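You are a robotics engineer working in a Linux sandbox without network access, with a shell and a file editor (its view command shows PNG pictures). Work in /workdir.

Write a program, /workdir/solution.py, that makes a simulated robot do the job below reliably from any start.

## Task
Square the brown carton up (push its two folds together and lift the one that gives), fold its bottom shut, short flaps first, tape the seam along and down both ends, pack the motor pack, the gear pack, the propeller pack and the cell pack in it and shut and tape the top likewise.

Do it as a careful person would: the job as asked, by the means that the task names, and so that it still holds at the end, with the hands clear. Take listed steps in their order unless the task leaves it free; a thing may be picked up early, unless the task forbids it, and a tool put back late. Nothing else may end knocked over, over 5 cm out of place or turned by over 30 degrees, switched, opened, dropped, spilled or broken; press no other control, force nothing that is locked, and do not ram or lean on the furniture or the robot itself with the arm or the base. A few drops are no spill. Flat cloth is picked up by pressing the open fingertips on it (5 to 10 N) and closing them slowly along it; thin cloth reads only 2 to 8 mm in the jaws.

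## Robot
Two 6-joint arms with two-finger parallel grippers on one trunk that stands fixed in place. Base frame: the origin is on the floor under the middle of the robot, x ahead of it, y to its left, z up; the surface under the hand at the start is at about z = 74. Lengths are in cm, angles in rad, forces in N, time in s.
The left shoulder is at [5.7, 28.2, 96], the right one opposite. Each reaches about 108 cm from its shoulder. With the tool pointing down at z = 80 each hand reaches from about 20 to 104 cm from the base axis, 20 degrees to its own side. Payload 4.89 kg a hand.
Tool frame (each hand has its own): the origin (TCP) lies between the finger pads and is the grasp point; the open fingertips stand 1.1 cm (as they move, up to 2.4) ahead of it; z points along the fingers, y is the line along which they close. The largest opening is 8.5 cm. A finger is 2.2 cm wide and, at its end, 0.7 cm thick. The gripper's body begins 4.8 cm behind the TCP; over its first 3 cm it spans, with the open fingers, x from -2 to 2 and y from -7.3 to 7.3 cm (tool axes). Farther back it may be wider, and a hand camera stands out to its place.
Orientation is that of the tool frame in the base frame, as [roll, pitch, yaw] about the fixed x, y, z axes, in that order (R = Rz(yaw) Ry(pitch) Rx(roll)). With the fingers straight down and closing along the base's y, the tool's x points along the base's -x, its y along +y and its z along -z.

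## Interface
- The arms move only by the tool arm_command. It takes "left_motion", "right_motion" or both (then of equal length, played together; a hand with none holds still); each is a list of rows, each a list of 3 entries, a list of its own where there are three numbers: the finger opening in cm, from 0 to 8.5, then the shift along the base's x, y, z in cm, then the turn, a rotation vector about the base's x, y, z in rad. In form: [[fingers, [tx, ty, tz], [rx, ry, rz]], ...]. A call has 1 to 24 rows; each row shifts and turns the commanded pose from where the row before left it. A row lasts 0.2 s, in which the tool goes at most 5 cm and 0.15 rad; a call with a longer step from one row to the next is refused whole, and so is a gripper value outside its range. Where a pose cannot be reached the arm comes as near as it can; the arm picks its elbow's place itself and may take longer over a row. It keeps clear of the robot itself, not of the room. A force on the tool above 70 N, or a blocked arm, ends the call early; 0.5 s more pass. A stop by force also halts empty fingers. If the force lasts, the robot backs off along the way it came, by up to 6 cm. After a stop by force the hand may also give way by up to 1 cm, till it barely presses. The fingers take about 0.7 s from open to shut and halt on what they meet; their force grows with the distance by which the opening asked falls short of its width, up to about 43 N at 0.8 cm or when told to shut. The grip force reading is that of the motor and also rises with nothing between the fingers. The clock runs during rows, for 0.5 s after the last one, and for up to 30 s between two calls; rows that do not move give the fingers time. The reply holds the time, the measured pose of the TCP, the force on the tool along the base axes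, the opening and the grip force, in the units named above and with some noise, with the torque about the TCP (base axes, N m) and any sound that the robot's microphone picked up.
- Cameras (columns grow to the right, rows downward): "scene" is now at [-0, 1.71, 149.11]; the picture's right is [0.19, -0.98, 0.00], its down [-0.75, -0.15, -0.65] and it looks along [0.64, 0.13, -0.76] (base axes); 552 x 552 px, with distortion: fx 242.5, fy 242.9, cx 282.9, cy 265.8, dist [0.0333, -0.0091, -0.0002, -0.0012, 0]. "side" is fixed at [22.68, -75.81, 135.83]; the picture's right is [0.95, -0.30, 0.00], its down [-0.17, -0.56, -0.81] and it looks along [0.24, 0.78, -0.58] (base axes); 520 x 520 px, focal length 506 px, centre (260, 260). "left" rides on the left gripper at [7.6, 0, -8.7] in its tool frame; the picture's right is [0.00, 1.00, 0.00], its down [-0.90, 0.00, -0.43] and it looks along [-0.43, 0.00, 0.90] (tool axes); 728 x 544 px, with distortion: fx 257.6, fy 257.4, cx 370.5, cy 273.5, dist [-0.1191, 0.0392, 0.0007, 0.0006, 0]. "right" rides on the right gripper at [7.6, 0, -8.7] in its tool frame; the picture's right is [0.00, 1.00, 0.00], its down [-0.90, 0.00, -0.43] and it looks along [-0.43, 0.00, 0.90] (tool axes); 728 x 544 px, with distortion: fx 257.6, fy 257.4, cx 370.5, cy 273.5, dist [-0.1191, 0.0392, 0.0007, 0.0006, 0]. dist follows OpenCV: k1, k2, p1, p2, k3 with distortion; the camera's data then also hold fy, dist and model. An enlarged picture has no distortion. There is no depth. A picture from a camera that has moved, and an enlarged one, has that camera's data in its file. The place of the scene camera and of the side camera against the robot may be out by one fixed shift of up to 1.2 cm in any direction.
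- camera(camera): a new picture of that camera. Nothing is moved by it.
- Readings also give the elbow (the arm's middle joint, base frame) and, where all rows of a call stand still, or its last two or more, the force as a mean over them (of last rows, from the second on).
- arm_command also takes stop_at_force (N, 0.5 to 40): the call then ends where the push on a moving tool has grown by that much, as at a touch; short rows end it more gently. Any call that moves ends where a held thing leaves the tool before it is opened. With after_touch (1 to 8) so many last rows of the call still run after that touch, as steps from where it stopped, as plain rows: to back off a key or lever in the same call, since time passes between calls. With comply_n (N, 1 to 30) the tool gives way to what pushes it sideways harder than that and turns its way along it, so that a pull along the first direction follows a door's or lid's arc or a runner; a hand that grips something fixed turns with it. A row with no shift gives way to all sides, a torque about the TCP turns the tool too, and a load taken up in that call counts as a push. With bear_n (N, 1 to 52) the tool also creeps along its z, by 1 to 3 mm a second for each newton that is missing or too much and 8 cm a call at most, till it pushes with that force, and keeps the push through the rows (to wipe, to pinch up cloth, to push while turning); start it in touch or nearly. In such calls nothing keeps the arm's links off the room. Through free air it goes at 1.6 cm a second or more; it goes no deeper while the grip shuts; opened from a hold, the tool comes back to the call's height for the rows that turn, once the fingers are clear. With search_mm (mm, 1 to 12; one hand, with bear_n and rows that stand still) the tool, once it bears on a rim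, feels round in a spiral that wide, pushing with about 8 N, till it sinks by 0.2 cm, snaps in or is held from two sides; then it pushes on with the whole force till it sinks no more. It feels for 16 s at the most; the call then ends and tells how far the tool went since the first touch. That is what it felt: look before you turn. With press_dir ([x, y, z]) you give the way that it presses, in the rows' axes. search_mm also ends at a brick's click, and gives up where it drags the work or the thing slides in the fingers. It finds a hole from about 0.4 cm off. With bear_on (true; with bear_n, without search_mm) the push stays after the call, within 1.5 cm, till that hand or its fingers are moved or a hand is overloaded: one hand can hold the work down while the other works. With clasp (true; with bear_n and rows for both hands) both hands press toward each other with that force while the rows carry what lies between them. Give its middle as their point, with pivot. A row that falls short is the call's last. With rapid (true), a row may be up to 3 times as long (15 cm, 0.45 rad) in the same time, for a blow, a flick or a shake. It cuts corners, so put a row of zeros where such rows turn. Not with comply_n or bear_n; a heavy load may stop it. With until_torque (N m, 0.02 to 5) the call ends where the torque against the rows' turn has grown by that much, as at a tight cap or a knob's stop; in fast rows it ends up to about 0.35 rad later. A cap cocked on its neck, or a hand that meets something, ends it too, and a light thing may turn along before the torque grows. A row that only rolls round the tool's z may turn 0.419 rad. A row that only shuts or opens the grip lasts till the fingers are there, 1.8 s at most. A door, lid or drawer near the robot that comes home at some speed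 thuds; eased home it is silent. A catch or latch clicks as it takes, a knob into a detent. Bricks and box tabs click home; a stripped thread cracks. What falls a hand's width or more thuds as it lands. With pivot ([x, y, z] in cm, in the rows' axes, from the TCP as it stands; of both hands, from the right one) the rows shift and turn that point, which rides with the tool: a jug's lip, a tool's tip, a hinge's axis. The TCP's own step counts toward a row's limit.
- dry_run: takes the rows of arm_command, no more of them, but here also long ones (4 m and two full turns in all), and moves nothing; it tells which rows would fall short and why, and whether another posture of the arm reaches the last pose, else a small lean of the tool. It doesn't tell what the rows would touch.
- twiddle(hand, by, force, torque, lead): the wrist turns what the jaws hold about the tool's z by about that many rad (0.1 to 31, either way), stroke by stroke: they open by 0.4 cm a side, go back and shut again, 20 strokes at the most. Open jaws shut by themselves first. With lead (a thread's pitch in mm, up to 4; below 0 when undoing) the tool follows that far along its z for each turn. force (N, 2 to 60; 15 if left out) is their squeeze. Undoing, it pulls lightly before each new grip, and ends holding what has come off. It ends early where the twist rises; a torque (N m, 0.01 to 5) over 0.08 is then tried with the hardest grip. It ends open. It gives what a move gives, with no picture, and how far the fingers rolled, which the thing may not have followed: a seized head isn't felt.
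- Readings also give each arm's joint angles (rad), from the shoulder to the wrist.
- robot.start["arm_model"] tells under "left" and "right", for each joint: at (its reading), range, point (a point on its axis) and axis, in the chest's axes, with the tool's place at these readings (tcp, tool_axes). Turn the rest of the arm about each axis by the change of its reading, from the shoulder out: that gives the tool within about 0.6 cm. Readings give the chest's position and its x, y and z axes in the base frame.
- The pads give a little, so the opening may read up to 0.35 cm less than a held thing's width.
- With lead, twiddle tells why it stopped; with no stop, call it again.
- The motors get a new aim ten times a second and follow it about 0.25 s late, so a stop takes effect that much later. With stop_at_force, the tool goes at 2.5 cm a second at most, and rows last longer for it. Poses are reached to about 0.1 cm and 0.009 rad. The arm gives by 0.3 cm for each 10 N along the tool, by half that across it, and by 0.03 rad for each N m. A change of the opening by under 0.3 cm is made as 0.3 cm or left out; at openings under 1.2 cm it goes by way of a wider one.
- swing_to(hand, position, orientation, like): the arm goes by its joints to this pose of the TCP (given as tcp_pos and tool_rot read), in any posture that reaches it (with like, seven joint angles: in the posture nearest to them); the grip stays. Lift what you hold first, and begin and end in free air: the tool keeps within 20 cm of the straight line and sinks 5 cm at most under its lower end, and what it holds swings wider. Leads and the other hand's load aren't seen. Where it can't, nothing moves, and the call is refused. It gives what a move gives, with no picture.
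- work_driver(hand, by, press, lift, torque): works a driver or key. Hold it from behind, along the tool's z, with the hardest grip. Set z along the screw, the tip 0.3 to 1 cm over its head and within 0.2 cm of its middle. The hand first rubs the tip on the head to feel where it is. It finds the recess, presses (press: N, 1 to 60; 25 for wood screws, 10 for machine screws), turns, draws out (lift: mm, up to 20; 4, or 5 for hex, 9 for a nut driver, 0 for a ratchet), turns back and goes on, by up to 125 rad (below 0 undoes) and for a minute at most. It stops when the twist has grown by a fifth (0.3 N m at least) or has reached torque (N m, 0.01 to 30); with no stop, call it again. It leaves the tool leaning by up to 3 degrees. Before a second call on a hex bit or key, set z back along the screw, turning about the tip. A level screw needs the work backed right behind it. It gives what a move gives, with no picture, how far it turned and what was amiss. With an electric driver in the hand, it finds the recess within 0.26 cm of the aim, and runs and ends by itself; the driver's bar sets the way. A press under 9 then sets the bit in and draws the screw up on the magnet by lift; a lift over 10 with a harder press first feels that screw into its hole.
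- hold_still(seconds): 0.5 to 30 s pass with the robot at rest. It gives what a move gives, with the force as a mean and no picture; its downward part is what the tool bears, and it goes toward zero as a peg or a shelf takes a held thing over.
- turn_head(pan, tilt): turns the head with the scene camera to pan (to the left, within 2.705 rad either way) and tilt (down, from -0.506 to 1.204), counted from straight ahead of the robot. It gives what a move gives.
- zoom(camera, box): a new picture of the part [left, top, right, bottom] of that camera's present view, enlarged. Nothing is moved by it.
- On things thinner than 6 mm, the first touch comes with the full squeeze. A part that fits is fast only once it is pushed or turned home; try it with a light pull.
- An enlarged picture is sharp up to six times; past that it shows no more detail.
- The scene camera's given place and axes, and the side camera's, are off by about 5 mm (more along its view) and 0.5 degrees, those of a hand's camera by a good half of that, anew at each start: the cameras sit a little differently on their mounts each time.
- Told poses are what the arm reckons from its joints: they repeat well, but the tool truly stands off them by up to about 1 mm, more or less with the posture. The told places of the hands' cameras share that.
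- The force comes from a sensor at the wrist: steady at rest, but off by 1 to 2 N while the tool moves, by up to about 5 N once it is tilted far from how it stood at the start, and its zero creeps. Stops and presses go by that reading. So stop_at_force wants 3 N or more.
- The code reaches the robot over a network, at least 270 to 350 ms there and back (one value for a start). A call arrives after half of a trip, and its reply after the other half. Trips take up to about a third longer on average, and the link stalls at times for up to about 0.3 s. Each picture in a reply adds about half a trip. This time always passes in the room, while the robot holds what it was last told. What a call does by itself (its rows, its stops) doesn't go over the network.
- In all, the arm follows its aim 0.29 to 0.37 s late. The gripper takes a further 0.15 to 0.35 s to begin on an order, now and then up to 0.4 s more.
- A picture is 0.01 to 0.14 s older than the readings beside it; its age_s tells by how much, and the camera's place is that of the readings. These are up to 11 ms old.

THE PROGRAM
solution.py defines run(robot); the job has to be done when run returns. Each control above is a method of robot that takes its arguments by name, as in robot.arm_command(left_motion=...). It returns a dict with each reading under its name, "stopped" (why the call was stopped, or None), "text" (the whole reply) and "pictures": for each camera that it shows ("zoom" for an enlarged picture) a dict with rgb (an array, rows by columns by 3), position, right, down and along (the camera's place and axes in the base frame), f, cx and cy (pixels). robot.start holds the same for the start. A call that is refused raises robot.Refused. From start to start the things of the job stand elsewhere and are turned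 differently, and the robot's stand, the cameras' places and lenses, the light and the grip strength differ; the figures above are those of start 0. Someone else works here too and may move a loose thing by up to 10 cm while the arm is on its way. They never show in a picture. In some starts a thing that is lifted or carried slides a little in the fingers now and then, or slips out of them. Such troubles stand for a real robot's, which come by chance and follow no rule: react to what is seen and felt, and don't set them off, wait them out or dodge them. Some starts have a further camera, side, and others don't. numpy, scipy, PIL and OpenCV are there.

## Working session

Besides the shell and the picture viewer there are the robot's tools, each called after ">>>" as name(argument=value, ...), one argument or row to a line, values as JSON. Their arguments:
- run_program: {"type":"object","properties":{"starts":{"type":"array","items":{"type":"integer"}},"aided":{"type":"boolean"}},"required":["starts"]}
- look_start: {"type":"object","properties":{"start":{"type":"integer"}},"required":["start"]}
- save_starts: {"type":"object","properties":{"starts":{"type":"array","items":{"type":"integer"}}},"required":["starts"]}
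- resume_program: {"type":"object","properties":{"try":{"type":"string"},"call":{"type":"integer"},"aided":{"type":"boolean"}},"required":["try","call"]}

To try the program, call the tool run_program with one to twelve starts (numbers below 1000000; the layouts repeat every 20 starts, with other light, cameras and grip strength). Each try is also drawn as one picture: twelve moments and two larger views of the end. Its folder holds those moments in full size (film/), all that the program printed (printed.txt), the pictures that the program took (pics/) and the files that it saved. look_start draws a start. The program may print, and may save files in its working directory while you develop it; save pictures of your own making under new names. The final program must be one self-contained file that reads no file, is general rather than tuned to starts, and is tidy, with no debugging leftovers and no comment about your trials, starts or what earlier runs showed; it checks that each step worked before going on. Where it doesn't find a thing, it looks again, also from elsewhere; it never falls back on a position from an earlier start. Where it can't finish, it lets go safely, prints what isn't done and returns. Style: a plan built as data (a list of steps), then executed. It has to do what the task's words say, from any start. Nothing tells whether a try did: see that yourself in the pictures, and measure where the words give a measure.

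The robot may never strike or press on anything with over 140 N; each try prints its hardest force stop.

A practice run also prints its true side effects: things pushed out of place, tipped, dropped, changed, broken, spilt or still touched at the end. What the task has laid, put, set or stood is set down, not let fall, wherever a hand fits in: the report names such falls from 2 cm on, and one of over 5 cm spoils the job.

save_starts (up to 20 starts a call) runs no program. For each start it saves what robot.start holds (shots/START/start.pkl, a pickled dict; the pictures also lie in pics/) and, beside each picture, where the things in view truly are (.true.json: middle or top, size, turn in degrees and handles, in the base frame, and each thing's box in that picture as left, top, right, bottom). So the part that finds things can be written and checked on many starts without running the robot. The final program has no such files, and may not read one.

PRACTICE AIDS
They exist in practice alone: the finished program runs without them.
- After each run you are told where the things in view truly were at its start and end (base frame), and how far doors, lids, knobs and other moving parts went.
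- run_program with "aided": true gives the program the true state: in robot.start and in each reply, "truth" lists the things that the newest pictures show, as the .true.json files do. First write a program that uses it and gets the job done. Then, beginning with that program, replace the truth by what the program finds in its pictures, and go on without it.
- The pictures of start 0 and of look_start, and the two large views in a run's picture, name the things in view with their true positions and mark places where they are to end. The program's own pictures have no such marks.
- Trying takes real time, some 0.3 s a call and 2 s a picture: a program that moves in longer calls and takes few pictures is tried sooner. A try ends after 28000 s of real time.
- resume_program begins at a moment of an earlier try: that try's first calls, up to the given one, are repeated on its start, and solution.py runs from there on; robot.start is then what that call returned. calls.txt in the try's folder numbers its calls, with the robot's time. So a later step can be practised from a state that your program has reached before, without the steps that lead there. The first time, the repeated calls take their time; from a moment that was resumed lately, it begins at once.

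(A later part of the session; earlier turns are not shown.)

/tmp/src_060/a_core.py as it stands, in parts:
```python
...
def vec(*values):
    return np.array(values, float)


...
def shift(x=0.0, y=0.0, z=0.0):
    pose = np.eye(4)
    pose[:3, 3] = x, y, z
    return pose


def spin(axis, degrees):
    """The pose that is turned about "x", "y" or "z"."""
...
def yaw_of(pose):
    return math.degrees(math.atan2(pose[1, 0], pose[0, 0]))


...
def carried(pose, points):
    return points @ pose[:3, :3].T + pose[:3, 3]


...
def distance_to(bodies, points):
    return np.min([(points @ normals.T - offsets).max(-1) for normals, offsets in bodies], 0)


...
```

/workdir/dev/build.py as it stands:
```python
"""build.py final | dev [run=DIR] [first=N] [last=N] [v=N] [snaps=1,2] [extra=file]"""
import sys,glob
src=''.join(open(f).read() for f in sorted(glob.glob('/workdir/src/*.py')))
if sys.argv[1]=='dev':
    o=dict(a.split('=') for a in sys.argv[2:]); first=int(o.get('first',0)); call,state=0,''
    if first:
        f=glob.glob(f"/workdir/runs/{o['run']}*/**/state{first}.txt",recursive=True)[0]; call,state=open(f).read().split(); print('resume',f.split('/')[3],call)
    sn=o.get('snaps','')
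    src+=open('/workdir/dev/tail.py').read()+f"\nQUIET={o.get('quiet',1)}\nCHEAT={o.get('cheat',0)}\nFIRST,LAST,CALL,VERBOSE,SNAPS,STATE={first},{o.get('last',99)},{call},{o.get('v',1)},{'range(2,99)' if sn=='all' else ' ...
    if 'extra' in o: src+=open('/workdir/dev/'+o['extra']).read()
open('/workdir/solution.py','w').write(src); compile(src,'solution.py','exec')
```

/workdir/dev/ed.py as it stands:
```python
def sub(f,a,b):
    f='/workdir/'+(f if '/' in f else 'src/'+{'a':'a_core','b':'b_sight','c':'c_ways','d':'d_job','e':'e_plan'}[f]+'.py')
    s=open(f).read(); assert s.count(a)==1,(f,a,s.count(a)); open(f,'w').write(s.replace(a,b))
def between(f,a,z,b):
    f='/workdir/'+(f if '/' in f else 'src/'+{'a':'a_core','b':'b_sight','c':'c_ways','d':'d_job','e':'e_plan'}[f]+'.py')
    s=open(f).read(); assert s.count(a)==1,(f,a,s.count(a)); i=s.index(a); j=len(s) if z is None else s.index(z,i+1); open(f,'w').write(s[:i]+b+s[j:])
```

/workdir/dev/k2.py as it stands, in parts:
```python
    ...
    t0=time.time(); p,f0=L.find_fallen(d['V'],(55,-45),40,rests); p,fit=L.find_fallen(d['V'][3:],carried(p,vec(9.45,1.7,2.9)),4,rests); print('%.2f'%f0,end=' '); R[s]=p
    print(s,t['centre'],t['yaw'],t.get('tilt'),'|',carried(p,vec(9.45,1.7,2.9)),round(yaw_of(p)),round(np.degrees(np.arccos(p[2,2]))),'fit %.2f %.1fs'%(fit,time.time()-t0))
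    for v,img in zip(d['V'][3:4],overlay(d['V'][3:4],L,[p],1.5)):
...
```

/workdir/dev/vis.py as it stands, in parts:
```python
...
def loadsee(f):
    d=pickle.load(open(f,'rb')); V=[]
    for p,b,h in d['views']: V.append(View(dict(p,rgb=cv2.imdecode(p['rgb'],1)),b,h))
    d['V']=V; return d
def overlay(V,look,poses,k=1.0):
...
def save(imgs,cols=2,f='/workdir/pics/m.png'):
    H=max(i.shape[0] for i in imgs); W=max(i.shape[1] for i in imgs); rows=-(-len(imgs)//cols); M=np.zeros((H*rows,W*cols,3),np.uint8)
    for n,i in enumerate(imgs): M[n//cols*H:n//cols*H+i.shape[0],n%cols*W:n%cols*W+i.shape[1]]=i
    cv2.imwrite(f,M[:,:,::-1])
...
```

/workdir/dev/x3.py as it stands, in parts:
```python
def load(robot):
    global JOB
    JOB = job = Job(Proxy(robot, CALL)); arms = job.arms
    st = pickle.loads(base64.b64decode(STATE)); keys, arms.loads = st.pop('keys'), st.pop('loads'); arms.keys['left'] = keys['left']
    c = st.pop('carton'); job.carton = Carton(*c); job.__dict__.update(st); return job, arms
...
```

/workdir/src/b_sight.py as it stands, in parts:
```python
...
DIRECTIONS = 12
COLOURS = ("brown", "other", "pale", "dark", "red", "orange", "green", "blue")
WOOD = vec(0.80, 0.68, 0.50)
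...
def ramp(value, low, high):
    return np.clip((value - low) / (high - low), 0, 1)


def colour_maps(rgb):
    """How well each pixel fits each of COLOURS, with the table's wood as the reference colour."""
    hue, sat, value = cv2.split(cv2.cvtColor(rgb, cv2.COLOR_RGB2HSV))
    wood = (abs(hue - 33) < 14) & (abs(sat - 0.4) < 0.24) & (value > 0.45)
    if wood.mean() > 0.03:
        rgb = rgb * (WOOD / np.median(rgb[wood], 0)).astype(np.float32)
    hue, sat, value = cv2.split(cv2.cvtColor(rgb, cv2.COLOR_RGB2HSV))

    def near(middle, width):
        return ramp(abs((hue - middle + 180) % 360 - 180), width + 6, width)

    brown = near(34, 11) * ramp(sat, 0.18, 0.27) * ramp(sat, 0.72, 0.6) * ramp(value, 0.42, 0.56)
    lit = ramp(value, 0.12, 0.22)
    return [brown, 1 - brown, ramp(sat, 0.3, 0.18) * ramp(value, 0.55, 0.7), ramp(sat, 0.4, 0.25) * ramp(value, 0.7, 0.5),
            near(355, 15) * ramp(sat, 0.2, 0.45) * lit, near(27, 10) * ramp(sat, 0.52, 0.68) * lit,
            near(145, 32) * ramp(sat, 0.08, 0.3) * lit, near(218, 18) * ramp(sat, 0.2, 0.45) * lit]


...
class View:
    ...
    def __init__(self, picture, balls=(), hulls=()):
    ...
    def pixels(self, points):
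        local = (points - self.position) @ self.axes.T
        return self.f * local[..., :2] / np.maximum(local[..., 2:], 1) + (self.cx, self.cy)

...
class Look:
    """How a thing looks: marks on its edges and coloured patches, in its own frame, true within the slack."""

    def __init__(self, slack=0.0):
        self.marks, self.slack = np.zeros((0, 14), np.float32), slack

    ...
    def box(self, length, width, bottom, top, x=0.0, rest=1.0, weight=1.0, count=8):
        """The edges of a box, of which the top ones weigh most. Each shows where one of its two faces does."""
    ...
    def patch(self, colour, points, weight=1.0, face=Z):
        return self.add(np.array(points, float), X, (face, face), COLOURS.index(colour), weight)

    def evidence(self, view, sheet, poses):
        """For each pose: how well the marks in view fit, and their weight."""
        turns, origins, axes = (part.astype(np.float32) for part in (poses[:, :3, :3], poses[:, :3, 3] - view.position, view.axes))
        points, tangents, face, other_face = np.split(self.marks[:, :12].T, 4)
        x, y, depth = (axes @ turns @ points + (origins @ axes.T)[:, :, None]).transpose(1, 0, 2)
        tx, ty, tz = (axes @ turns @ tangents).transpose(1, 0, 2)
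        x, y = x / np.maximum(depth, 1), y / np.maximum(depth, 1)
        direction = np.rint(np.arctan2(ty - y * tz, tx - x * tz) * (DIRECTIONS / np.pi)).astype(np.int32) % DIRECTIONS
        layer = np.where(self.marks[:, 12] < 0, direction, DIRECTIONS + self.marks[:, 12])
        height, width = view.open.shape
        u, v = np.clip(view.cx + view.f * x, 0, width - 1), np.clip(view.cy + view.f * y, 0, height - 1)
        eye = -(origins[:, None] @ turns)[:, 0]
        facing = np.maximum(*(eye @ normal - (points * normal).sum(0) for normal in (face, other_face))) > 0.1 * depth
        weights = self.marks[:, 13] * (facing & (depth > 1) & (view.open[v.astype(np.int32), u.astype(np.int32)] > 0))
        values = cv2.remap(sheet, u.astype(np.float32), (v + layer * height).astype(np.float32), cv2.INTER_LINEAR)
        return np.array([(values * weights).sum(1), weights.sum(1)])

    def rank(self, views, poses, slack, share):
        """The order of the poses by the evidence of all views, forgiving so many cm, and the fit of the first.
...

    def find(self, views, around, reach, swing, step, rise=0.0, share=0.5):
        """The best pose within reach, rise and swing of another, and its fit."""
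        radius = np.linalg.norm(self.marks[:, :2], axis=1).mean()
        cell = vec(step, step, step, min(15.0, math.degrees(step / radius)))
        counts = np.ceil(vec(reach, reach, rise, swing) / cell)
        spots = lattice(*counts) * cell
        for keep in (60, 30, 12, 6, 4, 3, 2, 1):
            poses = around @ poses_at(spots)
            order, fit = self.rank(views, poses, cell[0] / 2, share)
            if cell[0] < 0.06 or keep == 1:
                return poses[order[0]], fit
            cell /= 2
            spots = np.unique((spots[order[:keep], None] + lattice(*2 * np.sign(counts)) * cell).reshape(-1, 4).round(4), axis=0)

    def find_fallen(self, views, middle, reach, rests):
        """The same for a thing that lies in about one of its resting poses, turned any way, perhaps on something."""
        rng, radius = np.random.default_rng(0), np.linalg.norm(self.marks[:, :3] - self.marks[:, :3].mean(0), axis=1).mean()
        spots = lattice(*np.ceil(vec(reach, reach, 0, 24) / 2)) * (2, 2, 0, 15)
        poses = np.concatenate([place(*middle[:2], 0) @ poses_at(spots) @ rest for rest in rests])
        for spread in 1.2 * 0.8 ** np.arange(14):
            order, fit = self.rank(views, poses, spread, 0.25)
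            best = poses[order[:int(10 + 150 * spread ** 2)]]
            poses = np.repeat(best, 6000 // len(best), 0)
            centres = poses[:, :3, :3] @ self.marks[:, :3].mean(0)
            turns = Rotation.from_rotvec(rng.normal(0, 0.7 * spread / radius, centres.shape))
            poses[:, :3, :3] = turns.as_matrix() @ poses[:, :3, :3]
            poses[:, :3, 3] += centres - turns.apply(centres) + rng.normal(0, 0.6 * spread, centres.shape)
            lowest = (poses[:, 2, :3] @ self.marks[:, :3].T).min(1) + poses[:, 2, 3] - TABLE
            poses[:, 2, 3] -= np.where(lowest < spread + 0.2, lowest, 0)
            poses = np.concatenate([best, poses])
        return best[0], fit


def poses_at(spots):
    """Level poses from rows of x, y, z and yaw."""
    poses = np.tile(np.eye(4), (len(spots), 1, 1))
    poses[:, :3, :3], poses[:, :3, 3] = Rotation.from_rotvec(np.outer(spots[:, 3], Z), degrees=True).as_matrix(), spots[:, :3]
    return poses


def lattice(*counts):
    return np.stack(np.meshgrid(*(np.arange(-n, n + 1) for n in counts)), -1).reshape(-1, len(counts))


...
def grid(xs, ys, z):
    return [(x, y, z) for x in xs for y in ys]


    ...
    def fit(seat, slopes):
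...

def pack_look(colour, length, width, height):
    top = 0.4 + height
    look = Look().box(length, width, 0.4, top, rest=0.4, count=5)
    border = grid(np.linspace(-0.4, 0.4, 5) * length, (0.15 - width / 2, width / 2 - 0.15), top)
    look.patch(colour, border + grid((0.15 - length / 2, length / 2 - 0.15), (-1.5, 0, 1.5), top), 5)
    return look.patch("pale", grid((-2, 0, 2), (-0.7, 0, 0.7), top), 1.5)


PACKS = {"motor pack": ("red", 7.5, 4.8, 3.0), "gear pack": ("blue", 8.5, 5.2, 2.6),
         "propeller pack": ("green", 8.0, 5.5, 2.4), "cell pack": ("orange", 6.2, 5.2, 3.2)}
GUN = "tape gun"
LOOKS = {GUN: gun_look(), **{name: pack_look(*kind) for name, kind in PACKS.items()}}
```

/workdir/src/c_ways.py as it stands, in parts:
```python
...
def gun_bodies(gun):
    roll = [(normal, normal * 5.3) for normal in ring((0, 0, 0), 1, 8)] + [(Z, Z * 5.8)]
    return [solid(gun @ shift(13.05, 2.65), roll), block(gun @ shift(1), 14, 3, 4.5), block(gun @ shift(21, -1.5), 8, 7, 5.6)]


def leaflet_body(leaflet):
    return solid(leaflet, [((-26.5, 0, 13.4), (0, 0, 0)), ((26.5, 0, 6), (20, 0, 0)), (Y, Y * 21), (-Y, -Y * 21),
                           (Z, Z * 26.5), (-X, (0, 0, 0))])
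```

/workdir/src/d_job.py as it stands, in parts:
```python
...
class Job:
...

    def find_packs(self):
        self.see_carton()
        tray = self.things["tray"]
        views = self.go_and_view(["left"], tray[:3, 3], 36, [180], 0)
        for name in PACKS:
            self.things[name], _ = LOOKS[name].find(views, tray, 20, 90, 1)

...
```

```bash
cd /workdir; grep "^AT\|SLIP" runs/067_start21/printed.txt | cut -c1-200; python3 dev/build.py dev run=060_start23 first=18 last=22 v=0 extra=x22.py
```

```text
  194 SLIP in pack hand at [ 53.27 -13.9   81.34]
AT [ 53.27 -13.9   74.  ] n 198 ([53.2, -14.0, 76.2], 55.0, 0, 198) in carton [4.51 0.01 2.2 ] tray [-12.3  -43.69   2.2 ]
  215 SLIP in pack hand at [ 48.42 -21.72  89.13]
AT [ 48.42 -21.72  74.  ] n 220 ([48.4, -21.8, 76.0], 59.0, 0, 220) in carton [-4.65 -0.05  2.  ] tray [-19.68 -49.12   2.  ]
  234 SLIP in travel hand at [59.4  -1.19 99.76]
AT [59.4  -1.19 74.  ] n 238 ([60.6, 2.6, 75.2], 75.0, 0, 238) in carton [22.51  2.51  1.2 ] tray [  0.8 -31.1   1.2]
  255 SLIP in travel hand at [64.93 14.43 96.58]
AT [64.93 14.43 74.  ] n 260 ([64.4, 20.4, 76.3], 91.0, 16, 260) in carton [39.62  8.7   2.3 ] tray [ 11.02 -16.03   2.3 ]
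resume 060_start23 171
```

>>> resume_program(
  try="060_start23",
  call=171,
  aided=true,
)

```text
start 23: the program ran to its end; ended at 603 s after 75 calls; force stops 0; side effects: kit propellers was dropped, not set down; kit gears was dropped, not set down; picture: runs/068_start23/film.png
truly, at the start (base frame, cm): brown carton middle [50.4, -13.5, 74.2], turned -82.0 degrees; motor pack middle [58.8, 16.2, 75.9], turned -164.0 degrees; brown carton inside top [46.5, -14.1, 81.8], turned -82.0 degrees; gear pack middle [56.3, 24.9, 75.7], turned -164.0 degrees; propeller pack middle [47.3, 12.9, 75.6], turned -164.0 degrees; cell pack middle [44.8, 21.6, 76.0], turned -164.0 degrees; brown carton back wall middle [52.6, -28.4, 75.1], turned to 178.0 degrees (shut 90.0, open 0.0); brown carton back bottom flap middle [44.4, -29.6, 75.1], turned to 0.0 degrees (shut 90.0, open 0.0); brown carton back top flap middle [60.9, -27.1, 75.1], turned to 0.0 degrees (shut 90.0, open 0.0); packing tray middle [51.8, 18.9, 74.7], turned 106.0 degrees; brown carton left wall middle [50.0, -10.5, 74.8], turned to 2.0 degrees (shut 90.0, open 0.0); brown carton front bottom flap middle [42.2, -14.8, 74.2], turned to 0.0 degrees (shut 90.0, open 0.0); brown carton left bottom flap middle [42.1, -11.7, 74.8], turned to 0.0 degrees (shut 90.0, open 0.0); brown carton front top flap middle [58.7, -12.3, 74.2], turned to 0.0 degrees (shut 90.0, open 0.0); brown carton left top flap middle [57.9, -9.4, 74.8], turned to 0.0 degrees (shut 90.0, open 0.0); blue tape gun middle [54.3, -52.8, 76.9], turned 15.0 degrees
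truly, at the end (base frame, cm): brown carton middle [58.8, -23.9, 78.7], turned -124.0 degrees; motor pack middle [54.9, -15.5, 76.2], turned -121.0 degrees; brown carton inside top [52.5, -19.6, 74.8], turned -124.0 degrees; gear pack middle [63.2, -6.4, 75.3], turned 114.0 degrees; propeller pack middle [59.7, 0.0, 76.4], turned 33.0 degrees; cell pack middle [54.8, 8.3, 76.6], turned 153.0 degrees; brown carton right top flap middle [46.3, -28.7, 86.7], turned to 0.0 degrees (shut 90.0, open 0.0); brown carton right wall middle [46.3, -28.7, 78.7], turned to 87.7 degrees (shut 90.0, open 0.0); brown carton right bottom flap middle [48.3, -25.4, 74.6], turned to 89.9 degrees (shut 90.0, open 0.0); blue tape gun middle [54.4, -53.0, 76.9], turned 13.0 degrees; brown carton front top flap middle [58.8, -23.9, 87.1], turned to 1.2 degrees (shut 90.0, open 0.0); brown carton back top flap middle [45.9, -15.8, 87.1], turned to 1.1 degrees (shut 90.0, open 0.0); brown carton front bottom flap middle [55.7, -21.8, 74.2], turned to 90.2 degrees (shut 90.0, open 0.0); brown carton left top flap middle [58.3, -11.0, 86.7], turned to 0.2 degrees (shut 90.0, open 0.0); brown carton back wall middle [45.8, -15.8, 78.7], turned to 92.3 degrees (shut 90.0, open 0.0); brown carton back bottom flap middle [49.0, -17.9, 74.2], turned to 90.2 degrees (shut 90.0, open 0.0)
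truly, parts that move: brown carton back wall turns from 90 (shut) to 0 (open) degrees: 178 at the start, 45 to 178 on the way, 92.3 at the end; brown carton back bottom flap turns from 90 (shut) to 0 (open) degrees: 0 at the start, -13.9 to 90.3 on the way, 90.2 at the end; brown carton back top flap turns from 90 (shut) to 0 (open) degrees: 0 at the start, 0 to 10 on the way, 1.1 at the end; brown carton left wall turns from 90 (shut) to 0 (open) degrees: 2 at the start, 2 to 135 on the way, 87.7 at the end; brown carton front bottom flap turns from 90 (shut) to 0 (open) degrees: 0 at the start, 0 to 90.3 on the way, 90.2 at the end; brown carton left bottom flap turns from 90 (shut) to 0 (open) degrees: 0 at the start, 0 to 90 on the way, 89.8 at the end; brown carton front top flap turns from 90 (shut) to 0 (open) degrees: 0 at the start, 0 to 2.4 on the way, 1.2 at the end; brown carton left top flap turns from 90 (shut) to 0 (open) degrees: 0 at the start, -0.3 to 0.2 on the way, 0.2 at the end
6  2.2 ]
#19 pack the gear pack @190 451s
  192 see_thing gear pack [56.3 24.9 15.3] fit 0.47 err [-0.0 0.0 0.7]
  199 SLIP in travel hand at [ 61.39  -8.17 106.18]
FAIL what the left hand held has slipped out
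AT [61.39 -8.17 74.  ] n 203 ([63.2, -6.4, 75.3], 114.0, 0, 203) in carton [16.66 -1.74  1.3 ] tray [27.16  4.47  1.3 ]
#20 pack the propeller pack @209 506s
  211 see_thing propeller pack [47.4 12.9 -164.0] fit 0.46 err [0.1 -0.0 -0.0]
  218 SLIP in travel hand at [ 55.82 -12.74  97.35]
FAIL what the left hand held has slipped out
AT [ 55.82 -12.74  74.  ] n 222 ([59.7, 0.0, 76.4], 33.0, 150, 222) in carton [20.03  4.72  2.4 ] tray [20.06  2.8   2.4 ]
#21 pack the cell pack @228 557s
  230 see_thing cell pack [44.8 21.6 15.5] fit 0.46 err [-0.0 0.0 0.5]
  237 SLIP in travel hand at [55.74  6.32 93.44]
FAIL what the left hand held has slipped out
AT [55.74  6.32 74.  ] n 241 ([54.8, 8.3, 76.6], 153.0, 16, 241) in carton [24.2  13.41  2.6 ] tray [10.75  0.29  2.6 ]
END @246 602s
```

```bash
cd /workdir; cat > dev/k4.py <<'E'
exec(open('/workdir/dev/vis.py').read())
out=[]
for f in sorted(glob.glob('/workdir/runs/06[78]*/see*.pkl')):
    d=pickle.load(open(f,'rb'))
    if d['who']!='drop': continue
    d=loadsee(f); t=d['kw']['t']; print(f[14:],d['args'],t['centre'],t['yaw'],t.get('tilt'),t['size'])
    for v in d['V'][1:]:
        x,y=v.pixels(vec(*t['centre'])).astype(int); x=int(np.clip(x,75,650)); y=int(np.clip(y,75,465))
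        out.append(cv2.resize((v.rgb[y-75:y+75,x-75:x+75]*255).astype(np.uint8),(255,255),interpolation=cv2.INTER_CUBIC))
save(out,6)
E
python3 dev/k4.py
```

```text
067_start21/see203.pkl ('motor pack',) [53.2, -14.0, 76.2] 55.0 0 [7.5, 4.8, 3.0]
067_start21/see225.pkl ('gear pack',) [48.4, -21.8, 76.0] 59.0 0 [8.5, 5.2, 2.6]
067_start21/see244.pkl ('propeller pack',) [60.6, 2.6, 75.2] 75.0 0 [8.0, 5.5, 2.4]
067_start21/see265.pkl ('cell pack',) [64.4, 20.4, 76.3] 91.0 16 [6.2, 5.2, 3.2]
068_start23/see190.pkl ('motor pack',) [54.9, -15.5, 76.2] -121.0 0 [7.5, 4.8, 3.0]
068_start23/see209.pkl ('gear pack',) [63.2, -6.4, 75.3] 114.0 0 [8.5, 5.2, 2.6]
068_start23/see228.pkl ('propeller pack',) [59.7, 0.0, 76.4] 33.0 150 [8.0, 5.5, 2.4]
068_start23/see246.pkl ('cell pack',) [54.8, 8.3, 76.6] 153.0 16 [6.2, 5.2, 3.2]
```

View /workdir/pics/m.png

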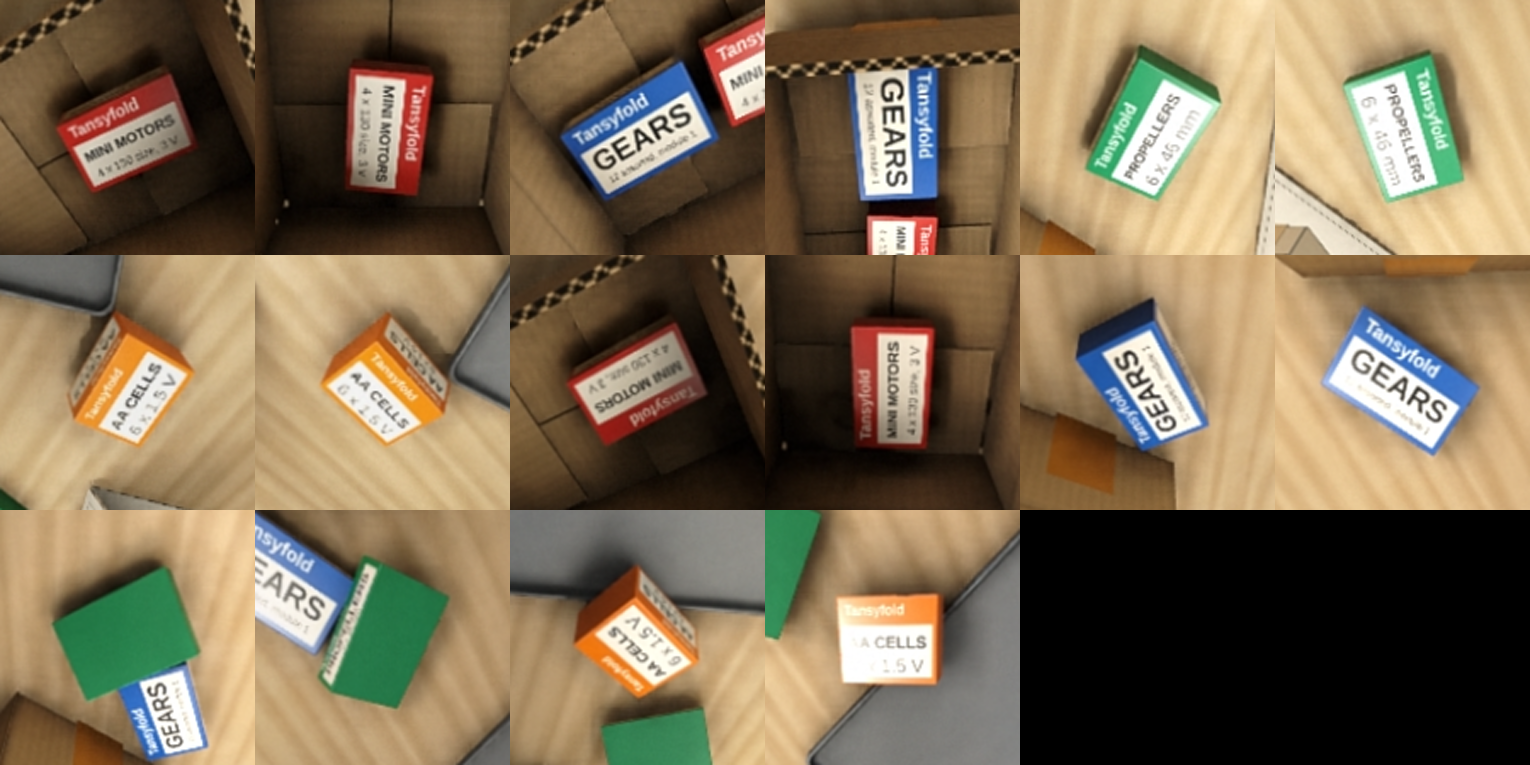

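```bash
cd /workdir; cat > /tmp/e.py <<'E'
exec(open('/workdir/dev/ed.py').read())
between('b','def pack_look(colour','PACKS = {','''def pack_look(colour, *size):
    """Its origin is its middle. Labels cover its top and its long sides, all but their borders."""
    half = vec(*size) / 2
    look = Look().box(*size[:2], -half[2], half[2], rest=0.6, count=5)
    for face in (X, -X, Y, -Y, Z, -Z):
        labelled = face[1] != 0 or face[2] > 0
        points = [point for point in lattice(2, 2, 2) / 2 if point @ face == 1 and (abs(point) == 1).sum() > labelled]
        look.patch(colour, np.array(points) * (half - 0.15) + 0.15 * face, 5 if face[2] else 2, face)
    return look.patch("pale", grid((-2, 0, 2), (-0.7, 0, 0.7), half[2]), 1.5)


''')
between('b','    def find(self, views, around, reach, swing, step','        radius =','''    def find(self, views, around, reach, swing, step, rise=0.0, share=0.5):
        """The best pose within a level reach, a rise and a swing about the vertical from another, and its fit."""
''')
sub('b',"poses = around @ poses_at(spots)\n","poses = shift(*around[:3, 3]) @ poses_at(spots) @ shift(*-around[:3, 3]) @ around\n")
E
python3 /tmp/e.py; cat > dev/k5.py <<'E'
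exec(open('/workdir/dev/vis.py').read())
out=[]
for f in sorted(glob.glob('/workdir/runs/06[78]*/see*.pkl')):
    d=pickle.load(open(f,'rb'))
    if d['who']!='drop': continue
    d=loadsee(f); t=d['kw']['t']; name=d['args'][0]; L=LOOKS[name]; _,l,w,h=PACKS[name]
    rests=[shift(z=h/2+.3),shift(z=h/2+.3)@spin('x',180),shift(z=w/2+.3)@spin('x',90),shift(z=l/2+.3)@spin('y',90)]
    t0=time.time(); p0,f0=L.find_fallen(d['V'][:1],d['kw']['at'],30,rests); t1=time.time(); p,fit=L.find_fallen(d['V'][1:],p0[:3,3],4,rests)
    print(name[:5],t['yaw'],t.get('tilt'),'|',p0[:3,3]-t['centre'],'%.2f %.0fs'%(f0,t1-t0),p[:3,3]-t['centre'],round(yaw_of(p)),round(np.degrees(np.arccos(p[2,2]))),'fit %.2f %.1fs'%(fit,time.time()-t1))
# upright accuracy
E=[]
for f in sorted(glob.glob('/workdir/runs/060*/see*.pkl')):
    d=pickle.load(open(f,'rb')); who,_,name=d['who'].partition(' ')
    if name in PACKS and name in d['T']:
        d=loadsee(f); t=d['T'][name]; a=list(d['args']); a[0]=a[0]@shift(z=0.4+PACKS[name][3]/2); p,fit=LOOKS[name].find(d['V'],*a,**d['kw'])
        E.append([who=='find_packs',*(p[:2,3]-t['centre'][:2]),(yaw_of(p)-t['yaw']+90)%180-90,fit])
E=np.array(E)
for k in (0,1): e=E[E[:,0]==k]; print(k,len(e),'max',abs(e[:,1:4]).max(0),'rms',e[:,1:4].std(0),'fit',e[:,4].min(),e[:,4].mean())
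E
python3 dev/k5.py
```

```text
motor 55.0 0 | [ 0.04 -0.02 -0.34] 0.44 3s [-0.21  0.09  0.05] 55 14 fit 0.35 3.7s
gear  59.0 0 | [  7.63 -24.66   2.91] 0.36 3s [  8.55 -27.25   1.24] -84 152 fit 0.36 4.4s
prope 75.0 0 | [0.19 0.06 0.07] 0.31 4s [-0.09  0.11  0.2 ] 75 3 fit 0.33 4.0s
cell  91.0 16 | [-0.04  0.17 -0.07] 0.29 3s [-0.12  0.13  0.1 ] 91 17 fit 0.38 3.6s
motor -121.0 0 | [ 0.04 -0.16 -0.31] 0.42 3s [ 0.2  -0.04 -0.21] -121 11 fit 0.37 3.3s
gear  114.0 0 | [ 0.12 -0.26  0.44] 0.20 2s [ 0.04 -0.09  0.01] -66 0 fit 0.31 3.3s
prope 33.0 150 | [-0.44 -0.16  2.47] 0.46 2s [-0.29 -0.31 -0.52] 32 165 fit 0.35 3.1s
cell  153.0 16 | [ 0.03 -0.16 -0.44] 0.35 2s [ 0.01 -0.06 -0.26] -28 12 fit 0.34 3.6s
0 51 max [0.33 0.45 1.69] rms [0.14 0.16 0.61] fit 0.17853670557198567 0.4250620840239491
1 12 max [0.39 0.26 1.71] rms [0.14 0.12 0.83] fit 0.18544309232139256 0.2749219072728847
```

```bash
cd /workdir; cat > /tmp/e.py <<'E'
exec(open('/workdir/dev/ed.py').read())
between('b','def pack_look(colour','PACKS = {','''def pack_look(colour, *size):
    """Its origin is its middle. White labels cover most of its top and of its long sides."""
    half = vec(*size) / 2
    look = Look(by_area=True).box(*size[:2], -half[2], half[2], rest=1, count=6)
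    for face in (X, -X, Y, -Y, Z, -Z):
        points = np.array([point for point in lattice(3, 3, 3) / 3 if point @ face == 1])
        label = (abs(points[:, 0]) < 1) & (abs(points[:, 2]) < 1 if face[1] else (face[2] > 0) & (abs(points[:, 1] + 0.3) < 0.5))
        for kind, part in ((colour, points[~label]), ("grey", points[label])):
            if len(part):
                look.patch(kind, part * (half - 0.15) + 0.15 * face, len(part) / (2 * half @ abs(face)) * 0.5, face)
    return look


''')
sub('b','"pale", "dark", "red"','"pale", "dark", "grey", "red"')
sub('b',"            near(355, 15)","            ramp(sat, 0.36, 0.22) * lit, near(355, 15)")
sub('b','''    def __init__(self, slack=0.0):
        self.marks, self.slack = np.zeros((0, 14), np.float32), slack''','''    def __init__(self, slack=0.0, by_area=False):
        self.marks, self.slack, self.by_area = np.zeros((0, 14), np.float32), slack, by_area''')
between('b','        facing = np.maximum(','        values = cv2.remap(sheet','''        facing = np.maximum(*(eye @ normal - (points * normal).sum(0) for normal in (face, other_face))) / np.maximum(depth, 1)
        weights = self.marks[:, 13] * ((facing > 0.1) & (depth > 1) & (view.open[v.astype(np.int32), u.astype(np.int32)] > 0))
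        if self.by_area:
            weights *= np.minimum(facing, 1)
''')
sub('b','def find_fallen(self, views, middle, reach, rests):','def find_fallen(self, views, middle, reach, rests, bodies):')
sub('b','''            order, fit = self.rank(views, poses, spread, 0.25)''','''            poses = poses[distance_to(bodies, (poses @ np.append(self.marks[:, :3].mean(0), 1))[:, :3]) > 0.5]
            order, fit = self.rank(views, poses, spread, 0.25)''')
sub('dev/k5.py',"30,rests)","30,rests,B)")
sub('dev/k5.py',"4,rests)","4,rests,B); out+=crops(d['V'][1:],L,p)")
sub('dev/k5.py',"    t0=time.time();","    B=[leaflet_body(d['kw']['things']['leaflet'])]+(gun_bodies(d['kw']['things'][GUN]) if len(sys.argv)>1 else []); t0=time.time();")
sub('dev/k5.py',"# upright accuracy","save(out,6)")
sub('dev/k5.py',"a[0]=a[0]@shift(z=0.4+PACKS[name][3]/2);","a[0]=a[0]@shift(z=0.4+PACKS[name][3]/2); a[2]=180; a[1]=min(a[1],20);")
open('/workdir/dev/vis.py','a').write('''def crops(V,L,p,r=127,k=1.7):
    out=[]
    for v,img in zip(V,overlay(V,L,[p],k)):
        x,y=(v.pixels(carried(p,L.marks[:,:3].mean(0)))*k).astype(int); x=int(np.clip(x,r,img.shape[1]-r)); y=int(np.clip(y,r,img.shape[0]-r)); out.append(img[y-r:y+r,x-r:x+r])
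    return out
''')
E
python3 /tmp/e.py; python3 dev/k5.py
```

```text
motor 55.0 0 | [ 0.   -0.05 -0.04] 0.52 5s [ 0.08 -0.05 -0.07] 55 6 fit 0.46 4.9s
gear  59.0 0 | [  7.67 -25.11   2.17] 0.31 5s [  7.87 -25.84   1.95] 88 147 fit 0.22 4.7s
prope 75.0 0 | [-0.11  0.16  0.02] 0.35 5s [-0.12  0.08  0.08] 75 1 fit 0.37 5.0s
cell  91.0 16 | [ 0.28  0.08 -0.34] 0.38 4s [-0.14  0.13  0.08] 90 8 fit 0.34 4.9s
motor -121.0 0 | [-0.08 -0.03 -0.06] 0.47 4s [ 0.11  0.02 -0.16] -122 2 fit 0.41 5.0s
gear  114.0 0 | [ 0.   -0.18  0.08] 0.19 6s [ 0.03 -0.07  0.01] 114 0 fit 0.32 7.6s
prope 33.0 150 | [-0.08 -0.27  0.13] 0.45 7s [-0.07  0.1  -0.11] 32 154 fit 0.48 7.6s
cell  153.0 16 | [-0.06 -0.09 -0.17] 0.26 5s [ 0.03 -0.07 -0.35] 151 10 fit 0.35 5.2s
0 51 max [0.36 0.49 2.18] rms [0.15 0.17 0.7 ] fit 0.10918072635508301 0.26166533704782907
1 12 max [0.42 0.22 1.36] rms [0.14 0.13 0.64] fit 0.09096774915882609 0.1574659702863697
```

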